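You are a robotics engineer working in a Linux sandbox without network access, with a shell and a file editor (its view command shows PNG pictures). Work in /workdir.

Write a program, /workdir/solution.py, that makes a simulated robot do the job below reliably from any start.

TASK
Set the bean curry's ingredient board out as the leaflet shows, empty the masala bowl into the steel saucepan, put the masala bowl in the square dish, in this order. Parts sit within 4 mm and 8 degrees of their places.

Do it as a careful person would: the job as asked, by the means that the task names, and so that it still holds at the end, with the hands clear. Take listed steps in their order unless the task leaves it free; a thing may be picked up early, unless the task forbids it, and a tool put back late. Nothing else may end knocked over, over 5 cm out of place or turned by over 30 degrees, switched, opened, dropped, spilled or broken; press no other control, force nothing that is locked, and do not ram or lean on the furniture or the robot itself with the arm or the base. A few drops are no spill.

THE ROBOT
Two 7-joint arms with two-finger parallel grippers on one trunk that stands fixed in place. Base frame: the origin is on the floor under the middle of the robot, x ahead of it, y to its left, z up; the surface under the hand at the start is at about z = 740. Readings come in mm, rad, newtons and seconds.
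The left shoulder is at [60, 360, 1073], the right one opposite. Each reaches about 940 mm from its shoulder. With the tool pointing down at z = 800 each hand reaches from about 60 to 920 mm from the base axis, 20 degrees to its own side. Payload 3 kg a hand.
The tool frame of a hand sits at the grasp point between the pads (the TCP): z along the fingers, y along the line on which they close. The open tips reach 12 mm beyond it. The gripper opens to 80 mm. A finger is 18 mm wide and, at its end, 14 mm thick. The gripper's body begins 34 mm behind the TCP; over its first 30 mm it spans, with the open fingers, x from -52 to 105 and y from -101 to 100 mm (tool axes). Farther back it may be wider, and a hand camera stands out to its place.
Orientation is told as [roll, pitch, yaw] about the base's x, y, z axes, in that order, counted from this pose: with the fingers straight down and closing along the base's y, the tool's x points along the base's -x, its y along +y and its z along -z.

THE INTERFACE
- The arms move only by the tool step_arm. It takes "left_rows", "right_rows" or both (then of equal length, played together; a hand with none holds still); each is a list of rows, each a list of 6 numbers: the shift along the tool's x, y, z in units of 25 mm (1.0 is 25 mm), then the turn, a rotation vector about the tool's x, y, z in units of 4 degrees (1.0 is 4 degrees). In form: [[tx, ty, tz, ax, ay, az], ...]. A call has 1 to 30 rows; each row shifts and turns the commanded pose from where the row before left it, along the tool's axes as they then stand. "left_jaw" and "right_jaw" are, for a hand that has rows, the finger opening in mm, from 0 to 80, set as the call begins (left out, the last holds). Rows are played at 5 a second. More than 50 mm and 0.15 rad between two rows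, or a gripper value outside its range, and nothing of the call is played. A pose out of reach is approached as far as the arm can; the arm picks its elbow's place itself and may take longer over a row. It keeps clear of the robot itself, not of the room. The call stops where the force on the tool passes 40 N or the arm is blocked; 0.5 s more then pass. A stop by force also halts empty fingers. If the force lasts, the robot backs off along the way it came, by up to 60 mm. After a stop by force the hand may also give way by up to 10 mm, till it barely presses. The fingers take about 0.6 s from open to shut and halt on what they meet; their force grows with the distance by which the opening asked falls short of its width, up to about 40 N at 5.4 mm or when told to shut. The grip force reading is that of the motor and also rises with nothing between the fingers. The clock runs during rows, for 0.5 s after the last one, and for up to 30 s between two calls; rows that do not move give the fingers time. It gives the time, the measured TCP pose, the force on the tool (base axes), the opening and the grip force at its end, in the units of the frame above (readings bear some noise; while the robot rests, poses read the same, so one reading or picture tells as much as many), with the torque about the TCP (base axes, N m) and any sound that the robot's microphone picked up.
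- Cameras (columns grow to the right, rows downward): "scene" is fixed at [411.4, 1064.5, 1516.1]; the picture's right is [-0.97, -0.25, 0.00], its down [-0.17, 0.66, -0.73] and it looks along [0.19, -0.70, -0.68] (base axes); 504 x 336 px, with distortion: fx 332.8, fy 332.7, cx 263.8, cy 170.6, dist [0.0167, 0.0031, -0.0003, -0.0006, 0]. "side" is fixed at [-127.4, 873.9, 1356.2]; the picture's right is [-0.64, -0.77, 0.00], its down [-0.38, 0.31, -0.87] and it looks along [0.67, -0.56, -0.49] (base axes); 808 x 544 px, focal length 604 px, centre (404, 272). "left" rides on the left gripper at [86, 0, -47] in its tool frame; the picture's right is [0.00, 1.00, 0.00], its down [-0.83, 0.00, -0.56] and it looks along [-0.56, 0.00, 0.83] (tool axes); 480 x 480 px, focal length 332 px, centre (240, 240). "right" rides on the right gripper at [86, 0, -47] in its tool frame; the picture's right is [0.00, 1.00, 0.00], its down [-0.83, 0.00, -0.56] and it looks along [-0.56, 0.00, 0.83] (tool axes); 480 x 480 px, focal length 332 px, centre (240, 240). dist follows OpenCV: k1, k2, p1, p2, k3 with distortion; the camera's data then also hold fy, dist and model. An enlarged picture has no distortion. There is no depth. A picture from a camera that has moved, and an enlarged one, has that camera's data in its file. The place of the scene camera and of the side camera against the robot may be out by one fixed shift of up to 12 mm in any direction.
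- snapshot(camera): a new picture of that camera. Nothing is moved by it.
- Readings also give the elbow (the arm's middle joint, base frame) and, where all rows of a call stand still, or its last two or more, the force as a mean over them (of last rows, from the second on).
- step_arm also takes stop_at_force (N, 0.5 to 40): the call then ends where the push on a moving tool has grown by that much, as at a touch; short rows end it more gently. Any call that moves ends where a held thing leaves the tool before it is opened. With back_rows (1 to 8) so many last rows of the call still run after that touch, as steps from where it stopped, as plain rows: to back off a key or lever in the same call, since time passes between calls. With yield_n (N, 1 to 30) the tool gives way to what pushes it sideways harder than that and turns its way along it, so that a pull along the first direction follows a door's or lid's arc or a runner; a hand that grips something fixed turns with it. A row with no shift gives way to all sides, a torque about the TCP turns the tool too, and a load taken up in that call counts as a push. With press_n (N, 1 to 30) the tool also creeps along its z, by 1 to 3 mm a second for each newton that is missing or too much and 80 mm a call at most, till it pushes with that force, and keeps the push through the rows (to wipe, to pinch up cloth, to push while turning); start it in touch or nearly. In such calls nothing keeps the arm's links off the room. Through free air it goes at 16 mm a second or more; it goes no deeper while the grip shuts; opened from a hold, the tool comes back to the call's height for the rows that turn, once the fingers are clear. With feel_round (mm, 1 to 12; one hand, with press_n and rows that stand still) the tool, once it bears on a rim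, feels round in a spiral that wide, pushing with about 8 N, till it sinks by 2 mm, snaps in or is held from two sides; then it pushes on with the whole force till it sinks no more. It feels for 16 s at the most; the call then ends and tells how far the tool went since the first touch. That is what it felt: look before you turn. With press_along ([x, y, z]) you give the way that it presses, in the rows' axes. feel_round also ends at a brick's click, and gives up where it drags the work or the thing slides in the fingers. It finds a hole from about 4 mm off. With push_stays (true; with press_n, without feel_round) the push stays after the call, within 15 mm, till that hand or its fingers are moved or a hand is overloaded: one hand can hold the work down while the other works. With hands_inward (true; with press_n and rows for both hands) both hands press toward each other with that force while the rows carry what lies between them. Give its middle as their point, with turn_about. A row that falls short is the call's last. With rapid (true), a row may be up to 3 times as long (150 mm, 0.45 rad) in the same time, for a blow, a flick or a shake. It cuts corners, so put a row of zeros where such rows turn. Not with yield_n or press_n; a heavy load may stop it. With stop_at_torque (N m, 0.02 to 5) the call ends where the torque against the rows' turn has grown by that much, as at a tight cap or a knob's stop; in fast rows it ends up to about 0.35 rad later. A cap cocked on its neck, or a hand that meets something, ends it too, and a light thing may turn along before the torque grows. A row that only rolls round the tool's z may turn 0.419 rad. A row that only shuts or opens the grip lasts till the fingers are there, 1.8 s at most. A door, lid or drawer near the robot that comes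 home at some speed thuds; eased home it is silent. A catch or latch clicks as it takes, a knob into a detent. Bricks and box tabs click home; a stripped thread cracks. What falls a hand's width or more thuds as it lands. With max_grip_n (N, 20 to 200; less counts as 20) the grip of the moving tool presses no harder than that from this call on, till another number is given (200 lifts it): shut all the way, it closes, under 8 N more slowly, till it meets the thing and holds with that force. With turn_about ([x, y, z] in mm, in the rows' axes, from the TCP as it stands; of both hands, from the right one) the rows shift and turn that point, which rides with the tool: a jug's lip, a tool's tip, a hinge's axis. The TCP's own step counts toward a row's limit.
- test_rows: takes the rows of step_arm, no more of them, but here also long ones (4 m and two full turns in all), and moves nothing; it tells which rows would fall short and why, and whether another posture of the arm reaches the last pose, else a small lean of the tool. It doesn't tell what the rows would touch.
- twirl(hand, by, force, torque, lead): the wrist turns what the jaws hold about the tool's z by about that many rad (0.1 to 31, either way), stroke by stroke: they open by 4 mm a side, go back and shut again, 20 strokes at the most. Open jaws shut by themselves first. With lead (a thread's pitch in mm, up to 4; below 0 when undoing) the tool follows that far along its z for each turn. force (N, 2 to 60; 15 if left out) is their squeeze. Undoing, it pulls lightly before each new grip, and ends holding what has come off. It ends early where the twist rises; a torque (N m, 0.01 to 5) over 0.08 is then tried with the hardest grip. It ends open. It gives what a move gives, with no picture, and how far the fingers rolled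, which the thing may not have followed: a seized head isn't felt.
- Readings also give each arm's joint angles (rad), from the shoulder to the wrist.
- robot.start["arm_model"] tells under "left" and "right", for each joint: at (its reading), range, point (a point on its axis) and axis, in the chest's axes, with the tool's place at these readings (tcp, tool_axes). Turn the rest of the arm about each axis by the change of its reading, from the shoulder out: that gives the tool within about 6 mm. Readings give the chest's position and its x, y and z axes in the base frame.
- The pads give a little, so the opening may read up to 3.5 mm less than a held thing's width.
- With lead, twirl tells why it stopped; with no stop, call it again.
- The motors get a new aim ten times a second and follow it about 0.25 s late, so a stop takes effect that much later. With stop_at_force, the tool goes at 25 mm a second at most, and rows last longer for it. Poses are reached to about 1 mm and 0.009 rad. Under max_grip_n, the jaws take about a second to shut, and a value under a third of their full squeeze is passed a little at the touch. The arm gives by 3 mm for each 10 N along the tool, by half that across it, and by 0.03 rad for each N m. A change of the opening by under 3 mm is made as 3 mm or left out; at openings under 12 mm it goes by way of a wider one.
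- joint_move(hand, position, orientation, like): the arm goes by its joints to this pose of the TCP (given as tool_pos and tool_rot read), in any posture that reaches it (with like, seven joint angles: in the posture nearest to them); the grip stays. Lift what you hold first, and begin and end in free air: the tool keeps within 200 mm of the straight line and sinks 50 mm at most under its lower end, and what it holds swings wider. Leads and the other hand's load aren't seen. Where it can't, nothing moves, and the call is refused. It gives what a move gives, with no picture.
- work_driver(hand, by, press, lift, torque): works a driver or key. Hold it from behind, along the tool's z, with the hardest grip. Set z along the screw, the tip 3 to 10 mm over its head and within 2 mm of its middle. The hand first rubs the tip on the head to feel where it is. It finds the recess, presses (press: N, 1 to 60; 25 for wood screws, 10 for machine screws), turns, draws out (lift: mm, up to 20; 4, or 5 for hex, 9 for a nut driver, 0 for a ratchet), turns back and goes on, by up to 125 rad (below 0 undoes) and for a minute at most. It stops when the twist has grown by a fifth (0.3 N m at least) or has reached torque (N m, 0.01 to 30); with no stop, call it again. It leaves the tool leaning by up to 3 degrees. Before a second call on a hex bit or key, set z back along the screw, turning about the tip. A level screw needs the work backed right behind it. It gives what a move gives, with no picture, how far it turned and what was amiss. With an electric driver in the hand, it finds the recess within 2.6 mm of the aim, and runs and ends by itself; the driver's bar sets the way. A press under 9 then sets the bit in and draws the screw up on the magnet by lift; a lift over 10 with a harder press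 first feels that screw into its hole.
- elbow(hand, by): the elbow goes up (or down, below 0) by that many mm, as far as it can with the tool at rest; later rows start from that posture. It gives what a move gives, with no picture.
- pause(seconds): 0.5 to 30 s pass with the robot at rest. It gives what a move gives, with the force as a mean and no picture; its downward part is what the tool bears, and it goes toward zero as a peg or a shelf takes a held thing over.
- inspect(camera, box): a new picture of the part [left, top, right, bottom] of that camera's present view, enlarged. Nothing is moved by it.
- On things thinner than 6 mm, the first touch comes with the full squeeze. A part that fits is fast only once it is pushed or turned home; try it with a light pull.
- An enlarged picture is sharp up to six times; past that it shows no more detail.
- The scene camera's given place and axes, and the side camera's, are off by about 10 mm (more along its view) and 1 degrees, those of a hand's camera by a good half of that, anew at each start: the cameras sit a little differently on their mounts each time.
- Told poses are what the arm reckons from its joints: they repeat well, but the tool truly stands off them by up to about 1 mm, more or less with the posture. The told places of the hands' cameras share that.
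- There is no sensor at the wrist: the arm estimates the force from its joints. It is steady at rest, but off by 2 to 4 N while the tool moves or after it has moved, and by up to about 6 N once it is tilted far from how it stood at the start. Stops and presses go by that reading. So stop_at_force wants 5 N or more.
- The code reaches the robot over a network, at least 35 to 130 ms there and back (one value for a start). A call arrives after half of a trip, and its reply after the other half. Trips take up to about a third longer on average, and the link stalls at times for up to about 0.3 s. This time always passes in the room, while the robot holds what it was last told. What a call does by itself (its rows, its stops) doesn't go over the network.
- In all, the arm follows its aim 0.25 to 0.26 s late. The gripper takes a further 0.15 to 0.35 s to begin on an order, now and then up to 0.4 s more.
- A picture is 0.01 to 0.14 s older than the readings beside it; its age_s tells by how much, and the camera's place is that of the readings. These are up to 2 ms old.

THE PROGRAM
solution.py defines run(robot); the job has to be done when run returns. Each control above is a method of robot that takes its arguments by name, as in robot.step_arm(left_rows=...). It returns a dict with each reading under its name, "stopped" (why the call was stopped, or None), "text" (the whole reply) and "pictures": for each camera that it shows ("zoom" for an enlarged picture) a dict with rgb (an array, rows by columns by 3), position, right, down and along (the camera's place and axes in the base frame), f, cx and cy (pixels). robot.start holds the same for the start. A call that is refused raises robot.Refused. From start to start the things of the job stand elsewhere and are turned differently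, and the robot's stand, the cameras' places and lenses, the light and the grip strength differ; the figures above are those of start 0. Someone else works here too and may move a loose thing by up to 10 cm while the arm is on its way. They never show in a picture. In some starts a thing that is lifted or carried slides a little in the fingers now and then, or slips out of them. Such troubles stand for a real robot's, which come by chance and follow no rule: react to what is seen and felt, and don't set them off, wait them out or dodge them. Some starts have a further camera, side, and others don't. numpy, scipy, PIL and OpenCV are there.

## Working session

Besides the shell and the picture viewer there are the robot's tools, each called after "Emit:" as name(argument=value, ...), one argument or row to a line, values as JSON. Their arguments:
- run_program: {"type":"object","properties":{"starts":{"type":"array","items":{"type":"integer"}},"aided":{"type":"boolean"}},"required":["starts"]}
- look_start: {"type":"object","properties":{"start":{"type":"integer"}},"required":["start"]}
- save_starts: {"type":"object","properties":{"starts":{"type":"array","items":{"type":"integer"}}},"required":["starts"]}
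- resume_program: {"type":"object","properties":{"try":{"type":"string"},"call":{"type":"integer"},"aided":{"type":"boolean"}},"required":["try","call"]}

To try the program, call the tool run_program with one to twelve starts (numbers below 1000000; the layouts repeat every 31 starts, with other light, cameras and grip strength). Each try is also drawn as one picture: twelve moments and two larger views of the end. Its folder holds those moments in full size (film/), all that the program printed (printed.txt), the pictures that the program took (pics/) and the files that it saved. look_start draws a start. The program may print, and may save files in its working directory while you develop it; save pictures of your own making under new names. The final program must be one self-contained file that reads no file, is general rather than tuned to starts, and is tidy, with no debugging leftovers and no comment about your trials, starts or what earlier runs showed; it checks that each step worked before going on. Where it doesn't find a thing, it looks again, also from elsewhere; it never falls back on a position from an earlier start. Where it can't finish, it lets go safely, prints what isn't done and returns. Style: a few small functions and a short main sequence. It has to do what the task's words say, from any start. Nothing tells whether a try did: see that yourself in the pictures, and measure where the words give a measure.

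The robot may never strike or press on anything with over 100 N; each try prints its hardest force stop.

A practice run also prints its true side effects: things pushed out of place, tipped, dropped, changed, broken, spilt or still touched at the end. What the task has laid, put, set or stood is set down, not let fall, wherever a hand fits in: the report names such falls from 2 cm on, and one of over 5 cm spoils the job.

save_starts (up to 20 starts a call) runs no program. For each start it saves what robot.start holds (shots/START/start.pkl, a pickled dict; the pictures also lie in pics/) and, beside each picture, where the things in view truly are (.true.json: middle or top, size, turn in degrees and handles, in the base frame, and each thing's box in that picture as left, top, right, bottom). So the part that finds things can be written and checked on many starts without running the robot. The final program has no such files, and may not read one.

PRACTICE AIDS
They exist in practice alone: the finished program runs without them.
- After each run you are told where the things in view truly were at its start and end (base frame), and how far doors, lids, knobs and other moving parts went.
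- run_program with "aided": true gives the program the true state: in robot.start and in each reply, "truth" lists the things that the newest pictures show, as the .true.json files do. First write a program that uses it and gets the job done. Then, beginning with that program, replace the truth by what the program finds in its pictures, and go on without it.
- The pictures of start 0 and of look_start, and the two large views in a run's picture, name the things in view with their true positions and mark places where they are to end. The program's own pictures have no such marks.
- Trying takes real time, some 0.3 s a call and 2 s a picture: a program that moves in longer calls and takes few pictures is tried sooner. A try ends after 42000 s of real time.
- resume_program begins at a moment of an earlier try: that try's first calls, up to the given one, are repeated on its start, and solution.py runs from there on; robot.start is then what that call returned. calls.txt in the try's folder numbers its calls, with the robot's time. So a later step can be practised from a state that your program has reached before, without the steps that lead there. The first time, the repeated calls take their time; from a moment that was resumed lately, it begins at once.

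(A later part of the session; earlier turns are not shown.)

Emit:
run_program(
  starts=[244,245,246,247,248,249,250,251,252,253,254,255],
)

```text
start 244: the program ran to its end; ended at 587 s after 418 calls; force stops 0; side effects: none; picture: runs/044_start244/film.png
truly, at the start (base frame, mm): ingredient board middle [541.0, 148.0, 749.0], turned -87.0 degrees; curry spoon middle [726.0, 467.0, 747.0], turned 84.0 degrees; oil cruet middle [608.0, 440.0, 797.0], turned 109.0 degrees; pepper grinder middle [446.0, 492.0, 795.0], turned -69.0 degrees; salt cellar middle [806.0, 377.0, 776.0], turned -113.0 degrees; tomato jug middle [773.0, 22.0, 778.0], turned -14.0 degrees; chickpea pot middle [528.0, 467.0, 765.0], turned -101.0 degrees; butter bean pot middle [434.0, 407.0, 765.0], turned 137.0 degrees; baked bean pot middle [747.0, 190.0, 765.0], turned 22.0 degrees; chilli dish middle [509.0, 633.0, 755.0], turned -164.0 degrees; masala bowl middle [453.0, -138.0, 757.0], turned -39.0 degrees; steel saucepan middle [727.0, -251.0, 794.0], turned -106.0 degrees; saucer top [462.0, -271.0, 744.0], turned -98.0 degrees; cork mat middle [632.0, -198.0, 744.0], turned -83.0 degrees; square dish middle [462.0, -271.0, 746.0], turned -98.0 degrees
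truly, at the end (base frame, mm): ingredient board middle [541.0, 148.0, 749.0], turned -87.0 degrees; curry spoon middle [455.0, 142.0, 758.0], turned -86.0 degrees; oil cruet middle [618.0, 282.0, 808.0], turned 102.0 degrees; pepper grinder middle [623.0, 200.0, 806.0], turned -96.0 degrees; salt cellar middle [627.0, 122.0, 787.0], turned -79.0 degrees; tomato jug middle [634.0, 24.0, 789.0], turned -86.0 degrees; chickpea pot middle [529.0, 277.0, 776.0], turned -168.0 degrees; butter bean pot middle [534.0, 191.0, 776.0], turned 150.0 degrees; baked bean pot middle [541.0, 105.0, 776.0], turned 165.0 degrees; chilli dish middle [545.0, 18.0, 766.0], turned 179.0 degrees; masala bowl middle [462.0, -271.0, 761.0], turned -39.0 degrees; steel saucepan middle [727.0, -251.0, 794.0], turned -106.0 degrees; saucer top [462.0, -271.0, 744.0], turned -98.0 degrees
Trouble: the hand did not get down round the spoon
Done.

start 245: the program ran to its end; ended at 711 s after 443 calls; force stops 1, the hardest at 40 N; side effects: none; picture: runs/044_start245/film.png
truly, at the start (base frame, mm): ingredient board middle [610.0, 66.0, 749.0], turned -89.0 degrees; curry spoon middle [630.0, 299.0, 747.0], turned 1.0 degrees; oil cruet middle [852.0, 127.0, 797.0], turned 119.0 degrees; pepper grinder middle [689.0, 371.0, 795.0], turned 20.0 degrees; salt cellar middle [848.0, 235.0, 776.0], turned -51.0 degrees; tomato jug middle [838.0, -13.0, 778.0], turned 90.0 degrees; chickpea pot middle [608.0, 445.0, 765.0], turned 4.0 degrees; butter bean pot middle [551.0, 550.0, 765.0], turned 157.0 degrees; baked bean pot middle [866.0, 337.0, 765.0], turned -72.0 degrees; chilli dish middle [709.0, 561.0, 755.0], turned 161.0 degrees; masala bowl middle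 [568.0, -203.0, 757.0], turned -39.0 degrees; steel saucepan middle [825.0, -313.0, 792.0], turned 10.0 degrees; saucer top [553.0, -374.0, 744.0], turned -98.0 degrees; cork mat middle [740.0, -231.0, 744.0], turned -85.0 degrees
truly, at the end (base frame, mm): ingredient board middle [610.0, 66.0, 749.0], turned -89.0 degrees; curry spoon middle [525.0, 63.0, 758.0], turned -88.0 degrees; oil cruet middle [693.0, 197.0, 808.0], turned 43.0 degrees; pepper grinder middle [693.0, 115.0, 806.0], turned 41.0 degrees; salt cellar middle [695.0, 37.0, 787.0], turned -10.0 degrees; tomato jug middle [695.0, -62.0, 789.0], turned -89.0 degrees; chickpea pot middle [605.0, 195.0, 776.0], turned 94.0 degrees; butter bean pot middle [607.0, 109.0, 776.0], turned -92.0 degrees; baked bean pot middle [607.0, 22.0, 776.0], turned -61.0 degrees; chilli dish middle [609.0, -63.0, 766.0], turned -128.0 degrees; masala bowl middle [553.0, -374.0, 761.0], turned -39.0 degrees; steel saucepan middle [826.0, -313.0, 792.0], turned 10.0 degrees; saucer top [553.0, -374.0, 744.0], turned -98.0 degrees; square dish middle [553.0, -374.0, 746.0], turned -98.0 degrees
Done.

start 246: the program ran to its end; ended at 638 s after 412 calls; force stops 0; side effects: none; picture: runs/044_start246/film.png
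truly, at the start (base frame, mm): ingredient board middle [545.0, 60.0, 749.0], turned -93.0 degrees; curry spoon middle [576.0, 288.0, 747.0], turned 0.0 degrees; oil cruet middle [722.0, 180.0, 797.0], turned 129.0 degrees; pepper grinder middle [553.0, 457.0, 795.0], turned 116.0 degrees; salt cellar middle [809.0, 368.0, 776.0], turned 41.0 degrees; tomato jug middle [828.0, -133.0, 778.0], turned -106.0 degrees; chickpea pot middle [696.0, 367.0, 765.0], turned 109.0 degrees; butter bean pot middle [469.0, 393.0, 765.0], turned -71.0 degrees; baked bean pot middle [436.0, 513.0, 765.0], turned -84.0 degrees; chilli dish middle [560.0, 552.0, 755.0], turned -159.0 degrees; masala bowl middle [545.0, -196.0, 757.0], turned 60.0 degrees; steel saucepan middle [785.0, -369.0, 788.0], turned -40.0 degrees; saucer top [509.0, -362.0, 744.0], turned -76.0 degrees; cork mat middle [692.0, -239.0, 744.0], turned -88.0 degrees; square dish middle [509.0, -362.0, 746.0], turned -76.0 degrees
truly, at the end (base frame, mm): ingredient board middle [545.0, 60.0, 749.0], turned -93.0 degrees; curry spoon middle [459.0, 64.0, 758.0], turned -93.0 degrees; oil cruet middle [637.0, 183.0, 808.0], turned 126.0 degrees; pepper grinder middle [632.0, 102.0, 806.0], turned 103.0 degrees; salt cellar middle [628.0, 23.0, 787.0], turned 57.0 degrees; tomato jug middle [621.0, -75.0, 789.0], turned -93.0 degrees; chickpea pot middle [549.0, 188.0, 776.0], turned 115.0 degrees; butter bean pot middle [545.0, 103.0, 776.0], turned -124.0 degrees; baked bean pot middle [538.0, 16.0, 776.0], turned 33.0 degrees; chilli dish middle [533.0, -69.0, 766.0], turned -112.0 degrees; masala bowl middle [509.0, -360.0, 761.0], turned 60.0 degrees; steel saucepan middle [785.0, -369.0, 788.0], turned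 -40.0 degrees; saucer top [509.0, -362.0, 744.0], turned -76.0 degrees; square dish middle [509.0, -362.0, 746.0], turned -76.0 degrees
Done.

start 247: the program ran to its end; ended at 619 s after 420 calls; force stops 0; side effects: none; picture: runs/044_start247/film.png
truly, at the start (base frame, mm): ingredient board middle [586.0, 110.0, 749.0], turned -90.0 degrees; curry spoon middle [602.0, 355.0, 747.0], turned -6.0 degrees; oil cruet middle [812.0, 461.0, 797.0], turned -145.0 degrees; pepper grinder middle [567.0, 601.0, 795.0], turned 177.0 degrees; salt cellar middle [778.0, 563.0, 776.0], turned -117.0 degrees; tomato jug middle [781.0, 141.0, 778.0], turned 129.0 degrees; chickpea pot middle [645.0, 468.0, 765.0], turned -105.0 degrees; butter bean pot middle [539.0, 451.0, 765.0], turned -62.0 degrees; baked bean pot middle [824.0, 356.0, 765.0], turned -171.0 degrees; chilli dish middle [461.0, 555.0, 755.0], turned -96.0 degrees; masala bowl middle [475.0, -157.0, 757.0], turned -118.0 degrees; steel saucepan middle [713.0, -244.0, 795.0], turned -41.0 degrees; saucer top [469.0, -290.0, 744.0], turned -94.0 degrees; cork mat middle [664.0, -202.0, 744.0], turned -103.0 degrees
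truly, at the end (base frame, mm): ingredient board middle [586.0, 110.0, 749.0], turned -90.0 degrees; curry spoon middle [500.0, 111.0, 758.0], turned -90.0 degrees; oil cruet middle [671.0, 239.0, 808.0], turned -175.0 degrees; pepper grinder middle [670.0, 157.0, 806.0], turned 177.0 degrees; salt cellar middle [671.0, 80.0, 787.0], turned -71.0 degrees; tomato jug middle [671.0, -19.0, 789.0], turned -90.0 degrees; chickpea pot middle [583.0, 240.0, 776.0], turned -54.0 degrees; butter bean pot middle [581.0, 153.0, 776.0], turned -102.0 degrees; baked bean pot middle [581.0, 67.0, 776.0], turned 169.0 degrees; chilli dish middle [582.0, -18.0, 766.0], turned -65.0 degrees; masala bowl middle [470.0, -289.0, 761.0], turned 62.0 degrees; steel saucepan middle [713.0, -244.0, 795.0], turned -41.0 degrees; saucer top [469.0, -290.0, 744.0], turned -94.0 degrees
Trouble: no longer see the salt at the same place
Done.

start 248: the program ran to its end; ended at 708 s after 455 calls; force stops 0; side effects: none; picture: runs/044_start248/film.png
truly, at the start (base frame, mm): ingredient board middle [568.0, 249.0, 749.0], turned -94.0 degrees; curry spoon middle [417.0, 578.0, 747.0], turned 94.0 degrees; oil cruet middle [758.0, 377.0, 797.0], turned -7.0 degrees; pepper grinder middle [775.0, 276.0, 795.0], turned -3.0 degrees; salt cellar middle [790.0, 546.0, 776.0], turned -102.0 degrees; tomato jug middle [797.0, 142.0, 778.0], turned -179.0 degrees; chickpea pot middle [508.0, 506.0, 765.0], turned -135.0 degrees; butter bean pot middle [542.0, 609.0, 765.0], turned -118.0 degrees; baked bean pot middle [648.0, 618.0, 765.0], turned -63.0 degrees; chilli dish middle [757.0, 471.0, 755.0], turned 178.0 degrees; masala bowl middle [654.0, -31.0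, 757.0], turned 20.0 degrees; steel saucepan middle [733.0, -226.0, 795.0], turned -19.0 degrees; saucer top [477.0, -164.0, 744.0], turned -99.0 degrees; square dish middle [477.0, -164.0, 746.0], turned -99.0 degrees
truly, at the end (base frame, mm): ingredient board middle [568.0, 249.0, 749.0], turned -94.0 degrees; curry spoon middle [482.0, 254.0, 758.0], turned -94.0 degrees; oil cruet middle [660.0, 372.0, 808.0], turned -12.0 degrees; pepper grinder middle [654.0, 290.0, 806.0], turned 13.0 degrees; salt cellar middle [650.0, 213.0, 787.0], turned -55.0 degrees; tomato jug middle [643.0, 113.0, 789.0], turned -94.0 degrees; chickpea pot middle [573.0, 379.0, 776.0], turned 141.0 degrees; butter bean pot middle [567.0, 292.0, 776.0], turned -108.0 degrees; baked bean pot middle [561.0, 206.0, 776.0], turned -127.0 degrees; chilli dish middle [555.0, 120.0, 766.0], turned -166.0 degrees; masala bowl middle [479.0, -166.0, 761.0], turned -160.0 degrees; steel saucepan middle [733.0, -226.0, 795.0], turned -19.0 degrees; saucer top [477.0, -164.0, 744.0], turned -99.0 degrees
Trouble: the hand does not hold the pepper
Trouble: the hand does not hold the oil
Trouble: the hand does not hold the butter beans
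Done.

start 249: the program ran to its end; ended at 1493 s after 889 calls; force stops 0; side effects: none; picture: runs/044_start249/film.png
truly, at the start (base frame, mm): ingredient board middle [570.0, -6.0, 749.0], turned 92.0 degrees; curry spoon middle [648.0, 262.0, 747.0], turned 21.0 degrees; oil cruet middle [781.0, 26.0, 797.0], turned 99.0 degrees; pepper grinder middle [812.0, 245.0, 795.0], turned -72.0 degrees; salt cellar middle [592.0, 449.0, 776.0], turned 98.0 degrees; tomato jug middle [800.0, -133.0, 778.0], turned -63.0 degrees; chickpea pot middle [458.0, 532.0, 765.0], turned -177.0 degrees; butter bean pot middle [457.0, 307.0, 765.0], turned 180.0 degrees; baked bean pot middle [597.0, 381.0, 765.0], turned 179.0 degrees; chilli dish middle [487.0, 426.0, 755.0], turned -104.0 degrees; masala bowl middle [472.0, -249.0, 757.0], turned -80.0 degrees; steel saucepan middle [709.0, -357.0, 796.0], turned 164.0 degrees; saucer top [471.0, -376.0, 744.0], turned -96.0 degrees; cork mat middle [653.0, -308.0, 744.0], turned -91.0 degrees
truly, at the end (base frame, mm): ingredient board middle [570.0, -6.0, 749.0], turned 92.0 degrees; curry spoon middle [627.0, 136.0, 765.0], turned 78.0 degrees; oil cruet middle [490.0, -138.0, 808.0], turned 91.0 degrees; pepper grinder middle [488.0, -54.0, 806.0], turned -70.0 degrees; salt cellar middle [485.0, 23.0, 787.0], turned -9.0 degrees; tomato jug middle [480.0, 121.0, 789.0], turned 93.0 degrees; chickpea pot middle [578.0, -134.0, 776.0], turned 96.0 degrees; butter bean pot middle [576.0, -48.0, 776.0], turned 172.0 degrees; baked bean pot middle [572.0, 38.0, 776.0], turned 141.0 degrees; chilli dish middle [569.0, 124.0, 766.0], turned 79.0 degrees; masala bowl middle [472.0, -249.0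, 757.0], turned -80.0 degrees; steel saucepan middle [709.0, -357.0, 796.0], turned 164.0 degrees; saucer top [471.0, -376.0, 744.0], turned -96.0 degrees; square dish middle [471.0, -376.0, 746.0], turned -96.0 degrees
Trouble: no longer see the jug at the same place
Trouble: the right arm did not get there (stopped in row 13 (right hand): the held thing left the tool; the commanded pose is now the measured one)
Trouble: could not find the spoon
Trouble: could not find the spoon
Trouble: could not find the spoon
Trouble: could not find the spoon
Trouble: could not find the spoon
Not done: set out the spoon, empty the masala bowl, put the bowl in the dish

start 250: the program ran to its end; ended at 241 s after 140 calls; force stops 0; side effects: none; picture: runs/044_start250/film.png
truly, at the start (base frame, mm): ingredient board middle [594.0, 164.0, 749.0], turned -91.0 degrees; curry spoon middle [536.0, 397.0, 747.0], turned -5.0 degrees; oil cruet middle [694.0, 462.0, 797.0], turned 6.0 degrees; pepper grinder middle [494.0, 653.0, 795.0], turned 23.0 degrees; salt cellar middle [490.0, 474.0, 776.0], turned 59.0 degrees; tomato jug middle [788.0, 280.0, 778.0], turned -135.0 degrees; chickpea pot middle [672.0, 557.0, 765.0], turned -120.0 degrees; butter bean pot middle [399.0, 254.0, 765.0], turned 100.0 degrees; baked bean pot middle [795.0, 452.0, 765.0], turned 86.0 degrees; chilli dish middle [555.0, 566.0, 755.0], turned -154.0 degrees; masala bowl middle [502.0, -93.0, 757.0], turned -86.0 degrees; steel saucepan middle [738.0, -172.0, 795.0], turned -19.0 degrees; saucer top [487.0, -261.0, 744.0], turned -68.0 degrees
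truly, at the end (base frame, mm): ingredient board middle [594.0, 164.0, 749.0], turned -91.0 degrees; curry spoon middle [521.0, 453.0, 747.0], turned 10.0 degrees; oil cruet middle [694.0, 462.0, 797.0], turned 6.0 degrees; pepper grinder middle [561.0, 430.0, 760.0], turned 89.0 degrees; salt cellar middle [490.0, 475.0, 776.0], turned 59.0 degrees; tomato jug middle [788.0, 280.0, 778.0], turned -135.0 degrees; chickpea pot middle [672.0, 557.0, 765.0], turned -120.0 degrees; butter bean pot middle [399.0, 254.0, 765.0], turned 100.0 degrees; baked bean pot middle [795.0, 452.0, 765.0], turned 86.0 degrees; chilli dish middle [555.0, 566.0, 755.0], turned -154.0 degrees; masala bowl middle [502.0, -93.0, 757.0], turned -86.0 degrees; steel saucepan middle [738.0, -172.0, 795.0], turned -19.0 degrees; saucer top [487.0, -261.0, 744.0], turned -68.0 degrees
Trouble: the left arm did not get there (stopped in row 24 (left hand): the held thing left the tool; the commanded pose is now the measured one)
Trouble: there is no way to bring the pepper to the goal
Trouble: there is no way to bring the pepper to the goal
Trouble: there is no way to bring the pepper to the goal
Trouble: there is no way to bring the pepper to the goal
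Trouble: there is no way to bring the pepper to the goal
Not done: set out the pepper, set out the oil, set out the jug, set out the salt, set out the butter beans, set out the chickpeas, set out the chilli, set out the baked beans, set out the spoon, empty the masala bowl, put the bowl in the dish

start 251: the program ran to its end; ended at 616 s after 412 calls; force stops 0; side effects: none; picture: runs/044_start251/film.png
truly, at the start (base frame, mm): ingredient board middle [536.0, 10.0, 749.0], turned -90.0 degrees; curry spoon middle [519.0, 229.0, 747.0], turned 0.0 degrees; oil cruet middle [718.0, 131.0, 797.0], turned 172.0 degrees; pepper grinder middle [643.0, 486.0, 795.0], turned 51.0 degrees; salt cellar middle [706.0, 252.0, 776.0], turned 48.0 degrees; tomato jug middle [743.0, -43.0, 778.0], turned -97.0 degrees; chickpea pot middle [607.0, 408.0, 765.0], turned 170.0 degrees; butter bean pot middle [402.0, 350.0, 765.0], turned -113.0 degrees; baked bean pot middle [585.0, 320.0, 765.0], turned 82.0 degrees; chilli dish middle [421.0, 494.0, 755.0], turned -68.0 degrees; masala bowl middle [352.0, -86.0, 757.0], turned 0.0 degrees; steel saucepan middle [793.0, -273.0, 787.0], turned -99.0 degrees; saucer top [428.0, -314.0, 744.0], turned -167.0 degrees; cork mat middle [601.0, -295.0, 744.0], turned -90.0 degrees
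truly, at the end (base frame, mm): ingredient board middle [536.0, 10.0, 749.0], turned -90.0 degrees; curry spoon middle [449.0, 9.0, 758.0], turned -91.0 degrees; oil cruet middle [620.0, 139.0, 808.0], turned 172.0 degrees; pepper grinder middle [620.0, 57.0, 806.0], turned 61.0 degrees; salt cellar middle [620.0, -21.0, 787.0], turned 37.0 degrees; tomato jug middle [619.0, -120.0, 789.0], turned -91.0 degrees; chickpea pot middle [532.0, 140.0, 776.0], turned -180.0 degrees; butter bean pot middle [532.0, 52.0, 776.0], turned 47.0 degrees; baked bean pot middle [531.0, -33.0, 776.0], turned -48.0 degrees; chilli dish middle [532.0, -120.0, 766.0], turned 52.0 degrees; masala bowl middle [429.0, -313.0, 761.0], turned 31.0 degrees; steel saucepan middle [793.0, -273.0, 787.0], turned -99.0 degrees; saucer top [428.0, -314.0, 744.0], turned -167.0 degrees; square dish middle [428.0, -314.0, 746.0], turned -167.0 degrees
Done.

start 252: the program ran to its end; ended at 582 s after 400 calls; force stops 0; side effects: none; picture: runs/044_start252/film.png
truly, at the start (base frame, mm): ingredient board middle [586.0, 110.0, 749.0], turned -90.0 degrees; curry spoon middle [553.0, 357.0, 747.0], turned -4.0 degrees; oil cruet middle [521.0, 499.0, 797.0], turned 118.0 degrees; pepper grinder middle [422.0, 229.0, 795.0], turned -34.0 degrees; salt cellar middle [724.0, 350.0, 776.0], turned 91.0 degrees; tomato jug middle [776.0, 81.0, 778.0], turned 7.0 degrees; chickpea pot middle [693.0, 563.0, 765.0], turned 85.0 degrees; butter bean pot middle [577.0, 604.0, 765.0], turned 40.0 degrees; baked bean pot middle [818.0, 485.0, 765.0], turned -48.0 degrees; chilli dish middle [442.0, 507.0, 755.0], turned -85.0 degrees; masala bowl middle [418.0, 111.0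, 757.0], turned -176.0 degrees; steel saucepan middle [760.0, -285.0, 795.0], turned -33.0 degrees; saucer top [465.0, -246.0, 744.0], turned 31.0 degrees
truly, at the end (base frame, mm): ingredient board middle [586.0, 110.0, 749.0], turned -90.0 degrees; curry spoon middle [500.0, 108.0, 758.0], turned -90.0 degrees; oil cruet middle [670.0, 239.0, 808.0], turned 118.0 degrees; pepper grinder middle [670.0, 156.0, 806.0], turned -64.0 degrees; salt cellar middle [671.0, 79.0, 787.0], turned 131.0 degrees; tomato jug middle [670.0, -20.0, 789.0], turned -91.0 degrees; chickpea pot middle [581.0, 239.0, 776.0], turned 34.0 degrees; butter bean pot middle [582.0, 152.0, 776.0], turned 80.0 degrees; baked bean pot middle [582.0, 67.0, 776.0], turned -8.0 degrees; chilli dish middle [581.0, -19.0, 766.0], turned -55.0 degrees; masala bowl middle [463.0, -244.0, 761.0], turned -26.0 degrees; steel saucepan middle [760.0, -285.0, 795.0], turned -33.0 degrees; saucer top [465.0, -246.0, 744.0], turned 31.0 degrees
Done.

start 253: the program ran to its end; ended at 684 s after 436 calls; force stops 0; side effects: none; picture: runs/044_start253/film.png
truly, at the start (base frame, mm): ingredient board middle [667.0, 63.0, 749.0], turned -89.0 degrees; curry spoon middle [565.0, 289.0, 747.0], turned 3.0 degrees; oil cruet middle [736.0, 531.0, 797.0], turned -10.0 degrees; pepper grinder middle [878.0, 203.0, 795.0], turned 172.0 degrees; salt cellar middle [631.0, 372.0, 776.0], turned 117.0 degrees; tomato jug middle [853.0, 52.0, 778.0], turned 103.0 degrees; chickpea pot middle [748.0, 303.0, 765.0], turned -68.0 degrees; butter bean pot middle [539.0, 374.0, 765.0], turned -61.0 degrees; baked bean pot middle [869.0, 439.0, 765.0], turned -140.0 degrees;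 chilli dish middle [621.0, 490.0, 755.0], turned 151.0 degrees; masala bowl middle [508.0, -213.0, 757.0], turned -45.0 degrees; steel saucepan middle [778.0, -366.0, 795.0], turned -83.0 degrees; saucer top [549.0, -363.0, 744.0], turned -92.0 degrees
truly, at the end (base frame, mm): ingredient board middle [667.0, 63.0, 749.0], turned -89.0 degrees; curry spoon middle [581.0, 63.0, 758.0], turned -89.0 degrees; oil cruet middle [749.0, 194.0, 808.0], turned -49.0 degrees; pepper grinder middle [750.0, 111.0, 806.0], turned -177.0 degrees; salt cellar middle [753.0, 34.0, 787.0], turned 30.0 degrees; tomato jug middle [752.0, -65.0, 789.0], turned -89.0 degrees; chickpea pot middle [662.0, 192.0, 776.0], turned 33.0 degrees; butter bean pot middle [663.0, 106.0, 776.0], turned -80.0 degrees; baked bean pot middle [664.0, 20.0, 776.0], turned -139.0 degrees; chilli dish middle [665.0, -66.0, 766.0], turned 141.0 degrees; masala bowl middle [546.0, -364.0, 761.0], turned -55.0 degrees; steel saucepan middle [778.0, -366.0, 795.0], turned -83.0 degrees; saucer top [549.0, -363.0, 744.0], turned -92.0 degrees; square dish middle [549.0, -363.0, 746.0], turned -92.0 degrees
Done.

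start 254: the program ran to its end; ended at 607 s after 405 calls; force stops 0; side effects: none; picture: runs/044_start254/film.png
truly, at the start (base frame, mm): ingredient board middle [594.0, 151.0, 749.0], turned -90.0 degrees; curry spoon middle [534.0, 404.0, 747.0], turned -3.0 degrees; oil cruet middle [802.0, 53.0, 797.0], turned -63.0 degrees; pepper grinder middle [530.0, 588.0, 795.0], turned 99.0 degrees; salt cellar middle [803.0, 592.0, 776.0], turned 177.0 degrees; tomato jug middle [816.0, 294.0, 778.0], turned 61.0 degrees; chickpea pot middle [567.0, 671.0, 765.0], turned 138.0 degrees; butter bean pot middle [509.0, 509.0, 765.0], turned -79.0 degrees; baked bean pot middle [769.0, 410.0, 765.0], turned 48.0 degrees; chilli dish middle [666.0, 507.0, 755.0], turned -89.0 degrees; masala bowl middle [516.0, -92.0, 757.0], turned 152.0 degrees; steel saucepan middle [736.0, -250.0, 790.0], turned -8.0 degrees; saucer top [483.0, -225.0, 744.0], turned -116.0 degrees; cork mat middle [659.0, -146.0, 744.0], turned -84.0 degrees; square dish middle [483.0, -225.0, 746.0], turned -116.0 degrees
truly, at the end (base frame, mm): ingredient board middle [594.0, 151.0, 749.0], turned -90.0 degrees; curry spoon middle [509.0, 150.0, 758.0], turned -90.0 degrees; oil cruet middle [678.0, 279.0, 808.0], turned 16.0 degrees; pepper grinder middle [679.0, 198.0, 806.0], turned 99.0 degrees; salt cellar middle [679.0, 120.0, 787.0], turned -173.0 degrees; tomato jug middle [679.0, 20.0, 789.0], turned -89.0 degrees; chickpea pot middle [590.0, 280.0, 776.0], turned 139.0 degrees; butter bean pot middle [590.0, 193.0, 776.0], turned -19.0 degrees; baked bean pot middle [591.0, 107.0, 776.0], turned 8.0 degrees; chilli dish middle [590.0, 21.0, 766.0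], turned 1.0 degrees; masala bowl middle [483.0, -224.0, 761.0], turned 32.0 degrees; steel saucepan middle [736.0, -250.0, 790.0], turned -8.0 degrees; saucer top [483.0, -225.0, 744.0], turned -116.0 degrees
Done.

start 255: the program ran to its end; ended at 662 s after 428 calls; force stops 0; side effects: none; picture: runs/044_start255/film.png
truly, at the start (base frame, mm): ingredient board middle [544.0, -11.0, 749.0], turned -92.0 degrees; curry spoon middle [420.0, 350.0, 747.0], turned 108.0 degrees; oil cruet middle [565.0, 218.0, 797.0], turned -28.0 degrees; pepper grinder middle [716.0, 253.0, 795.0], turned -119.0 degrees; salt cellar middle [785.0, 27.0, 776.0], turned -158.0 degrees; tomato jug middle [737.0, -159.0, 778.0], turned 94.0 degrees; chickpea pot middle [801.0, 278.0, 765.0], turned 180.0 degrees; butter bean pot middle [567.0, 459.0, 765.0], turned 60.0 degrees; baked bean pot middle [705.0, 371.0, 765.0], turned 86.0 degrees; chilli dish middle [609.0, 348.0, 755.0], turned -40.0 degrees; masala bowl middle [467.0, -284.0, 757.0], turned 8.0 degrees; steel saucepan middle [760.0, -415.0, 795.0], turned -121.0 degrees; saucer top [466.0, -459.0, 744.0], turned -75.0 degrees
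truly, at the end (base frame, mm): ingredient board middle [544.0, -11.0, 749.0], turned -92.0 degrees; curry spoon middle [457.0, -7.0, 758.0], turned -92.0 degrees; oil cruet middle [634.0, 116.0, 808.0], turned 0.0 degrees; pepper grinder middle [630.0, 33.0, 806.0], turned -121.0 degrees; salt cellar middle [628.0, -45.0, 787.0], turned -150.0 degrees; tomato jug middle [624.0, -144.0, 789.0], turned -92.0 degrees; chickpea pot middle [546.0, 119.0, 776.0], turned -82.0 degrees; butter bean pot middle [543.0, 33.0, 776.0], turned 158.0 degrees; baked bean pot middle [538.0, -53.0, 776.0], turned 54.0 degrees; chilli dish middle [536.0, -140.0, 766.0], turned 58.0 degrees; masala bowl middle [468.0, -460.0, 761.0], turned -2.0 degrees; steel saucepan middle [760.0, -415.0, 795.0], turned -121.0 degrees; saucer top [466.0, -459.0, 744.0], turned -75.0 degrees; square dish middle [466.0, -459.0, 746.0], turned -75.0 degrees
Trouble: no longer see the butter beans at the same place
Done.
```

View /workdir/runs/044_start249/film.png

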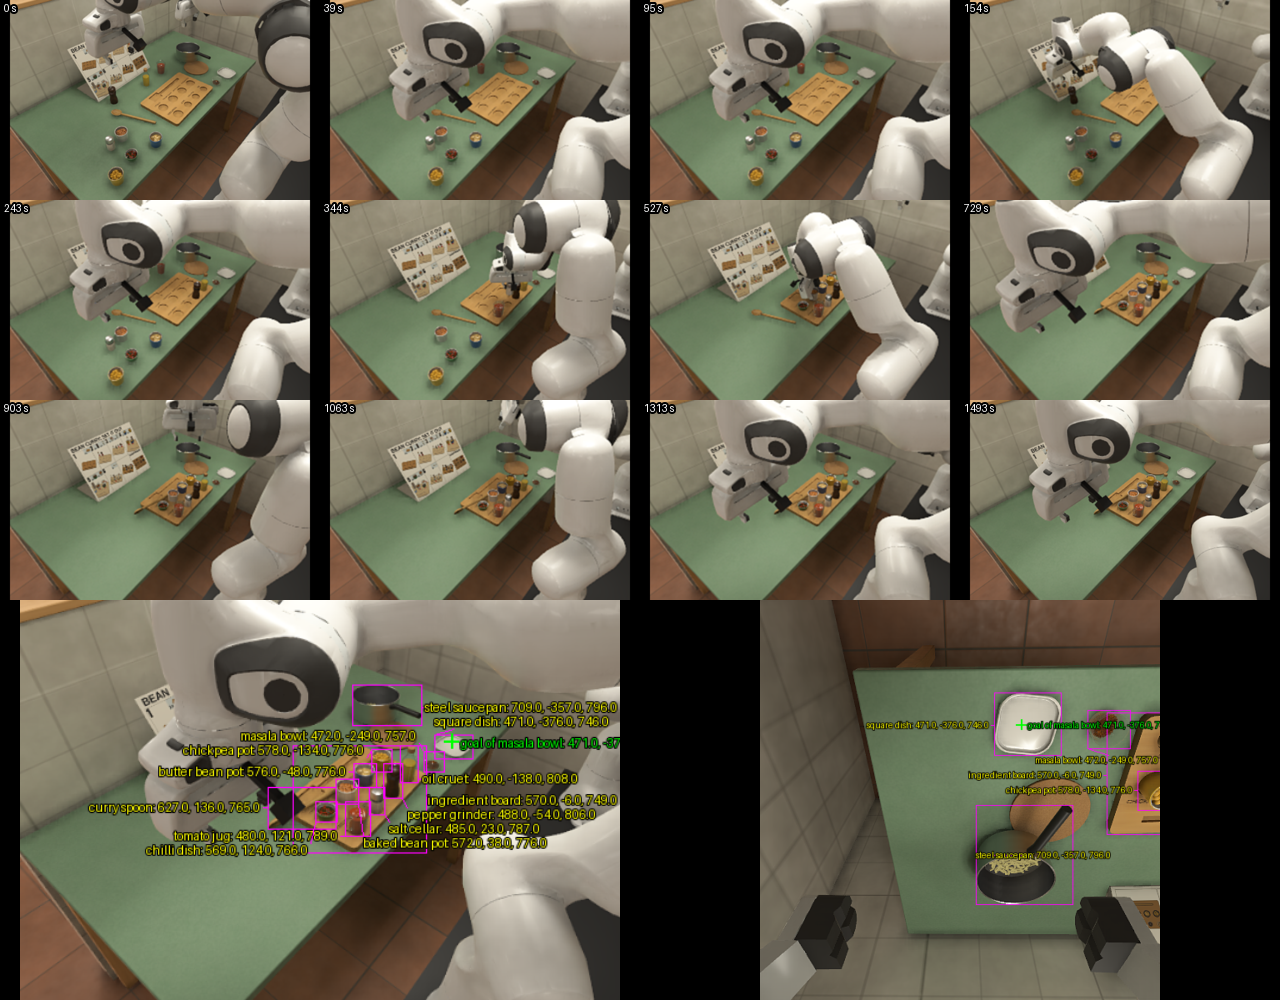

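View /workdir/runs/044_start250/film.png

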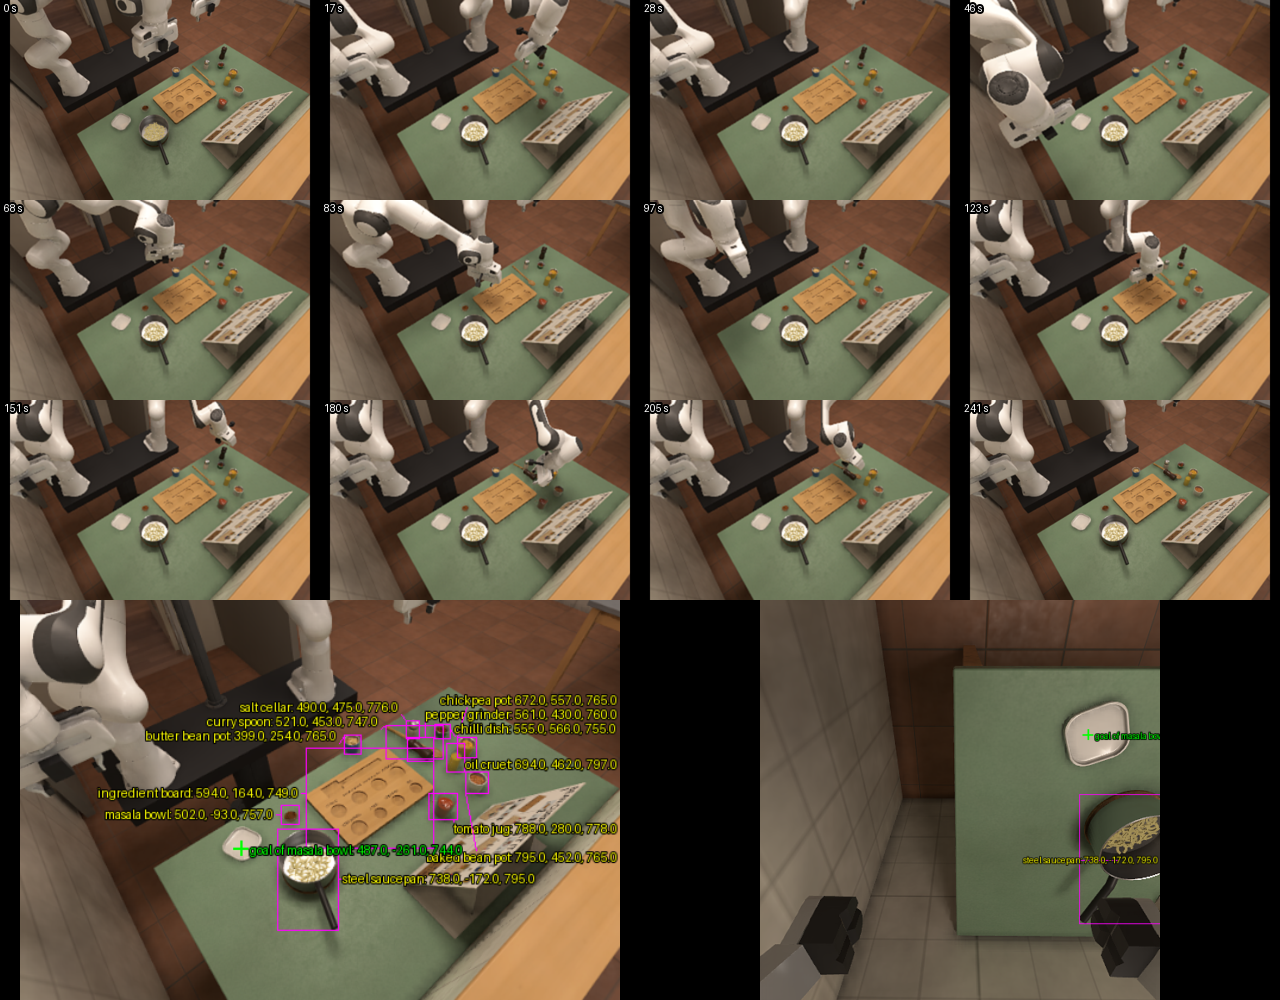

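```bash
cd /workdir; cat p3_vision.py
```

```text
# ---------------------------------------------------------------- seeing

CAMERA = np.array([-86.0, 0, 47])                                        # in the frame of the hand's pose
CAMERA_AXES = np.array([[0, .827, .563], [1, 0, 0], [0, .563, -.827]])   # right, down, along as columns
WINDOWS = (7, 4, 2.5, 2)                                                 # how far an edge is sought, in pixels
WIDE_WINDOWS = (20, 12) + WINDOWS

# An arm's flaws: its camera's shift and turn on the mount, and how far its five inner joints stand off their readings.
FLAWLESS = np.zeros(11)

# What a fit of the board may change: the board's shifts and turn, then the flaws.
SIDEWAYS, FLAT, WITH_MOUNT, WITH_JOINTS = [1, 2], [0, 1, 2], [*range(9)], [*range(14)]


def sample(image, pixels):
    flat = pixels.reshape(-1, 2).astype(np.float32)
    padded = np.resize(flat, (len(flat) // 1024 + 1, 1024, 2))
    out = cv2.remap(image, padded, None, cv2.INTER_LINEAR, borderValue=0)
    return out.reshape(-1, image.shape[2])[:len(flat)].reshape(*pixels.shape[:-1], -1)


def deflection(joints, flaws, point):
    """How far a point of the hand truly stands off, and how the hand is turned; joints are (places, axes)."""
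    places, ways = joints[:, 1:6]
    angles = np.radians(flaws[6:])
    return angles @ np.cross(ways, point - places), Rotation.from_rotvec(angles @ ways)


class View:
    """A hand camera's picture: its colours against the table's, its slopes and its place."""

    def __init__(self, picture, opening, joints, flaws, green=None):
        self.focal, self.centre = picture['f'], np.array([picture['cx'], picture['cy']]) - .5
        self.told = np.array(picture['position'], float), Rotation.from_matrix(
            np.c_[picture['right'], picture['down'], picture['along']])
        self.joints = joints
        self.correct(flaws)
        log = np.log(cv2.GaussianBlur(picture['rgb'].astype(np.float32), (0, 0), 1.0) + 12)
        self.slopes = [cv2.Sobel(log, -1, *way) / 8 for way in ((1, 0), (0, 1))]
        tint = log @ np.float32([[1, 0, 1 / 3], [-1, -1, 1 / 3], [0, 1, 1 / 3]])
        if green is None:
            green = np.median(tint[tint[..., 0] < np.percentile(tint[..., 0], 30)], 0)
        table = tint[(abs(tint - green) < [.06, .08, 1]).all(-1)]
        self.green = np.median(table, 0) if len(table) > 5000 else green
        self.free = np.ones((*log.shape[:2], 1), np.float32)
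        self.tint = tint - self.green
        for side in (-1, 1):
            finger = [(x, side * (opening / 2 + y), z) for x in (-11, 11)
                      for y, z in ((-1, -13), (15, -13), (-1, 8), (28, 24), (5, 34))]
            self.hide([(finger - CAMERA) @ CAMERA_AXES @ self.axes.T + self.position])

    def correct(self, flaws):
        """Correct the camera's told place for the arm's flaws."""
        position, turn = self.told
        shift, twist = deflection(self.joints, flaws, position)
        self.position = position + shift + turn.apply(flaws[:3])
        self.axes = (twist * turn * Rotation.from_rotvec(flaws[3:6], degrees=True)).as_matrix()
        return self

    def project(self, points):
        rays = (points - self.position) @ self.axes
        return rays[..., :2] / np.maximum(rays[..., 2:], 1) * self.focal + self.centre

    def trace(self, edges, poses):
        """Pixels of the strokes at these poses, and their normals in the picture."""
        ends = self.project(placed(edges.reshape(-1, 3), poses))
        along = ends[..., 1::2, :] - ends[..., ::2, :]
        along /= np.linalg.norm(along, axis=-1, keepdims=True) + 1e-9
        return ends[..., ::2, :], along[..., ::-1] * [-1, 1]

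    def hide(self, parts):
        """Leave out what these convex hulls (parts, points, 3) cover."""
        for points in parts:
            if ((points - self.position) @ self.axes[:, 2]).min() > 10:
                cv2.fillConvexPoly(self.free, cv2.convexHull(np.int32(self.project(points))), 0)

    def without(self, things, margin=3):
        """This view less what these things cover; the board stays."""
        view = copy.copy(self)
        view.free = self.free.copy()
        for name in things.keys() - {'board'}:
            view.hide(placed(body(name, 12 if name == 'leaflet' else margin), things[name]).reshape(-1, 16, 3))
        return view

    def shows(self, pixels):
        return sample(self.free, pixels)[..., 0] > .99


def likeness(patches, views, poses):
    """How well the colours agree with a thing at each pose, from 0 to about 1."""
    shares, stray = [], 0
    for points, colour, kind in patches:
        spots, hits, count = placed(points, poses), 0, 0
        for view in views:
            pixels = view.project(spots)
            seen = view.shows(pixels)
            if kind == 'wall':
                ray, out = view.position - spots, spots - placed(points * [0, 0, 1], poses)
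                seen &= (ray * out).sum(-1) > .3 * np.linalg.norm(ray, axis=-1) * np.linalg.norm(out, axis=-1)
            miss = (((sample(view.tint, pixels) - np.float32(colour)) / np.float32([.13, .18, .42])) ** 2).sum(-1)
            hits, count = hits + (seen / (1 + miss ** 2)).sum(1), count + seen.sum(1)
        share = (hits + .5 * (kind == 'wall')) / (count + 1)
        if kind == 'not':
            stray = stray + share
        else:
            shares.append(share + .03)
    return np.prod(shares, 0) ** (1 / len(shares)) * (1 - stray)


def outline(name, pose, view):
    """The strokes of a thing that this view can see, in the thing's frame."""
    eye = (view.position - pose[:3]) @ axes(pose)
    away, parts = np.hypot(*eye[:2]) + 1e-6, [EDGES[name]] if name in EDGES else []
    for r0, z0, r1, z1, rim in CONES.get(name, []):
        if rim and eye[2] > z1:
            parts.append(hoop(r1, z1))
        if z1 > z0:
            graze = (r0 + (r1 - r0) / (z1 - z0) * (eye[2] - z0)) / away
            for end, r in [(hoop(r0, z0), r0)] + [(hoop(r1, z1), r1)] * bool(rim and eye[2] <= z1):
                parts.append(end[(end[:, 0, :2] @ eye[:2] > graze * r * away) | (eye[2] < end[0, 0, 2] < 5)])
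            for side in (-1, 1) if abs(graze) < .95 else ():
                a = np.arctan2(eye[1], eye[0]) + side * np.arccos(graze)
                parts.append(strokes([(r * np.cos(a), r * np.sin(a), z) for r, z in ((r0, z0), (r1, z1))], 4))
    edges = np.vstack(parts)
    shown = view.shows(view.trace(edges, pose)[0])
    return edges[shown & (shown.mean() > .3)]


def sharpness(edges, view, poses):
    """How clearly the picture has edges along these strokes, at each pose."""
    if not len(edges):
        return np.zeros(len(poses))
    pixels, normal = view.trace(edges, poses)
    gx, gy = (sample(slope, pixels) for slope in view.slopes)
    nx, ny = normal[..., :1], normal[..., 1:]
    across, along = (np.linalg.norm(g, axis=-1) for g in (gx * nx + gy * ny, gx * ny - gy * nx))
    return np.log1p(np.maximum(across - 1.5 * along, 0) / .04).mean(1)


def search(score, poses, spread, keep=40, rounds=6):
    """The best pose and its score, by breeding the best of the given ones."""
    for i in range(rounds):
        best = poses[np.argsort(-score(poses))[:max(4, keep >> i)]]
        young = np.repeat(best, 30, 0)
        poses = np.vstack([best, young + RNG.normal(size=young.shape) * spread * .6 ** i])
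    scores = score(poses)
    return poses[scores.argmax()], scores.max()


def glassiness(view, poses):
    """How well a bluish patch with masala before it fits the bowl on its side, whose edges hardly show."""
    back = np.vstack([ring(20 + z / 6, z, 12)[3:10] for z in (3, 10, 18, 26, 33)])
    around = np.vstack([grid([0], [-32, 32], range(0, 34, 11)), grid([-10, 10], [-20, -7, 7, 20], [-9])])
    parts = ((back, 0, 12), (around, 0, -12), (grid([27], [-10, 0, 10], [36, 42]), -.2, -.8))
    return sum(weight * np.clip(sample(view.tint, view.project(placed(points, poses)))[..., 1], least, .08).mean(1)
               for points, least, weight in parts)


def refine(name, view, pose):
    """Fit the thing's outline near the pose; also gives how sharp it is."""
    def score(poses):
        return glassiness(view, poses) if name == 'bowl' and pose[4] else sharpness(edges, view, poses)

    reach, swing = (11, 16) if pose[4] else LEEWAY.get(name, (7, 0))
    edges, steps = outline(name, pose, view), np.arange(-reach, reach + .1, 1.25)
    poses = pose + grid(steps, steps, [0], np.unique(np.linspace(-swing, swing, 11)), [0])
    return search(score, poses, np.array([.8, .8, 0, swing / 9, 0]), 12, 5)


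def find_large(name, views, poses):
    """The board or the leaflet by its colours, starting from these poses."""
    return search(lambda p: likeness(PATCHES[name], views, p), poses, np.array([10, 13, 0, 6, 0]))[0]


def table_top(views):
    """The table as an area: a function that tells how far inside it each spot lies."""
    spots = grid(range(250, 1150, 15), range(-900, 1000, 15), [TABLE], [0], [0])
    sides = ConvexHull(spots[likeness([(disc(10, 0), GREEN, 'top')], views, spots) > .8, :2]).equations
    return lambda spots: -(spots[:, :2] @ sides[:, :2].T + sides[:, 2]).max(1)


def near(pose, radius):
    return lambda spots: radius - np.linalg.norm((spots - pose)[:, :2], axis=1)


def find(name, views, world, area, lying=False):
    """The pose in this area that best fits a thing's colours, and its score."""
    patches = side_patches(name) if lying else PATCHES[name]
    mark, offset = ([(disc(10, 25), patches[0][1], 'top')], 25) if lying else MARKS.get(name, (None, 0))
    poses = grid(range(280, 1020, 9), range(-700, 850, 9), [TABLE], [0], [0])
    wood_on_wood = over_board(poses, world['board']) & (name == 'spoon')
    poses = resting(name, poses[(area(poses) > -offset) & ~wood_on_wood], world)
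    if not len(poses):
        return world[name], 0.0
    if mark:
        poses = poses[np.argsort(-likeness(mark, views, poses))[:60]]
        poses = (poses[:, None] + grid([0], [0], [0], range(0, 360, 4), [0])).reshape(-1, 5)
        poses[:, :3] = placed([[-offset, 0, 0]], poses)[:, 0]
        poses = resting(name, poses + [0, 0, 0, 0, 90 * lying], world)
    return search(lambda p: likeness(patches, views, p), poses, np.array([4, 4, 0, 3 * bool(mark), 0]))


def find_all(views, world, known, missed):
    """Find the things that are not known, each clear of those before it and of where it was missed."""
    table, found = table_top(views), {name: world[name] for name in ('leaflet', *known)}
    for name in sorted(SEARCH_ORDER, key=lambda name: name == missed):
        taken = {**found, name: world[name]} if name == missed else found

        def area(spots):
            return np.minimum(table(spots), gap(spots[:, :3], without(taken, CONTENT.get(name)))) - 12

        if name not in known:
            fits = [find(name, views, world, area, lying) for lying in {False, name == missed and name in ROUND}]
            found[name] = max(fits, key=lambda fit: fit[1])[0]
    return found


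def best_fit(name, view, world, guesses, least_colour=.2):
    """The guess whose outline and colours fit best, refined, and its sharpness; (None, 0) if none fits."""
    lying = guesses[0][4] > 0
    others = {other: world[other] for other in world.keys() & SOLID.keys() - {name, CONTENT.get(name)}}
    view, patches = (view.without(without(world, name)), side_patches(name)) if lying else (view, PATCHES[name])
    slack, weight = FALLEN_FIT[name] if lying else (0, 1)
    least, fits = LEAST_SHARPNESS.get(name, .75) - slack, [(0, None, 0)]
    for guess in guesses:
        pose, sharp = refine(name, view, resting(name, guess, world))
        shown = [patch for patch in patches
                 if patch[2] != 'not' and view.shows(view.project(placed(patch[0], pose))).any()]
        colour = likeness(shown, [view], pose[None])[0] if shown else 0
        if sharp > least and colour > least_colour and gap(shifted(pose, z=10)[:3], others) > -5:
            merit = likeness(patches, [view], pose[None])[0] if lying else min(colour, .4)
            fits.append((merit * sharp ** weight, pose, sharp))
    return max(fits, key=lambda fit: fit[0])[1:]


def sight_upright(name, view, world):
    """The exact pose of a thing that stands at or near the place where it was last seen, and its sharpness."""
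    old = world[name]
    guesses = [old * [1, 1, 1, 1, 0]] + [find(name, [view], world, near(old, radius))[0] for radius in (25, 130)]
    return best_fit(name, view, world, guesses)


def sight_fallen(name, view, world, areas):
    """The same for a thing that lies on its side in one of these areas."""
    clear, middle = view.without(without(world, name)), COLOURED_LENGTH[name] / 2
    spots = [shifted(find(name, [clear], world, area, lying=True)[0], z=middle) for area in areas]
    guesses = [shifted(np.r_[spot[:3], yaw, 90], z=-middle) for spot in spots for yaw in range(0, 360, 30)]
    return best_fit(name, view, world, guesses, .3)


def sight(name, view, world):
    """The thing's exact pose, upright or fallen; or None."""
    pose, sharp = sight_upright(name, view, world)
    if name not in ROUND or sharp > 1.2:
        return pose
    areas = [near(world[name], 70), near(world[name], 160)] if pose is None else [near(pose, 20)]
    fallen, fallen_sharp = sight_fallen(name, view, world, areas)
    return fallen if fallen_sharp > 1.15 * sharp else pose


def rim_steps(view, poses, width):
    """By how much the tint changes across the bowl's rim, in twelve sectors, at each pose."""
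    inner, outer = (view.project(placed(ring(28.5 + side * width, 35, 120), poses)) for side in (-1, 1))
    rise = (sample(view.tint, outer) - sample(view.tint, inner))[..., :2].sum(-1) * view.shows(outer)
    return rise.reshape(-1, 12, 10).mean(2)


def sight_glass(name, view, world):
    """The same for the emptied bowl, which shows only as a faint step of tint all round its rim."""
    steps = range(-70, 71, 2)
    poses = resting(name, world[name] + grid(steps, steps, [0], [0], [0]), world)
    poses = poses[(gap(raised(poses, 5)[:, :3], without(world, name)) > 36) | (near(world['dish'], 12)(poses) > 0)]
    low, high = np.percentile(rim_steps(view, poses, 3.5), (30, 70), axis=1) if len(poses) else (0, 0)
    step, fine = np.maximum(low, -high), np.arange(-3, 3.1, .4)
    if step.max() < .012:
        return None
    poses = poses[step.argmax()] + grid(fine, fine, [0], [0], [0])
    return poses[abs(np.clip(rim_steps(view, poses, 2), -.04, .04).mean(1)).argmax()]


def masala_share(view, hull):
    """How much of the glass bowl with this hull looks red."""
    before = view.free[..., 0].copy()
    view.hide([hull])
    red, blue, bright = view.tint[before > view.free[..., 0]].T
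    return ((red - blue > .2) & (bright < .2)).mean()


def rim_light(view, pose):
    """How clearly the spoon's bowl shows the light rim that only its hollow side has."""
    steps = np.arange(-3, 3.1, .5)
    poses = pose + grid(steps, steps, [0], [0], [0])
    rim, inside = (sample(view.tint, view.project(placed(spoon_rim(radius)[:, 0], poses))) for radius in (19.8, 18.3))
    return np.median((rim - inside) @ [.67, -.33, 1], 1).max()


def jug_turn(view, pose):
    """The jug's pose with its handle's direction, and by how much that beats any other direction."""
    poses = np.r_[pose[:3], 0, 0] + grid([0], [0], [0], np.arange(0, 360, .5), [0])
    scores = sharpness(JUG_HANDLE, view, poses) * view.shows(view.project(placed([[38, 0, 66]], poses)))[:, 0]
    best = scores.argmax()
    return poses[best], scores[best] - scores[abs(wrapped(poses[:, 3] - poses[best, 3])) > 20].max()


def fit_board(views, pose, windows, free, flaws=FLAWLESS):
    """Fit the board's edges; gives its pose, the arm's flaws and the share of the edges that are met."""
    state = np.r_[0.0, 0, 0, flaws]

    def board():
        return shifted(pose, *state[:2]) + [0, 0, 0, state[2], 0]

    def traces():
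        return [(view.correct(state[3:]) if max(free) > 2 else view).trace(EDGES['board'], board())
                for view in views]

    def misses(values):
        state[free] = values
        return np.concatenate([((now - mark) * normal).sum(1)[clear]
                               for (now, _), (mark, normal, clear) in zip(traces(), marks)])

    for window in windows:
        marks, shown, steps = [], 0, np.arange(-window, window + .1, .25)
        for view, (pixels, normal) in zip(views, traces()):
            across = pixels[:, None] + steps[:, None] * normal[:, None]
            rise = sum(sample(view.slopes[i], across)[..., 0] * normal[:, i, None] for i in (0, 1))
            peak, seen = rise.argmax(1), view.shows(across).all(1)
            clear = seen & (rise.max(1) > .015) & (peak > 0) & (peak < len(steps) - 1)
            marks.append((pixels + steps[peak, None] * normal, normal, clear))
            shown += seen.sum()
        if sum(mark[2].sum() for mark in marks) < 25:
            return pose, state[3:], 0.0
        fit = least_squares(misses, state[free], loss='cauchy', f_scale=window / 8, x_scale='jac', max_nfev=15)
        state[free] = fit.x
    return board(), state[3:], (abs(fit.fun) < 1.2).sum() / shown
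```

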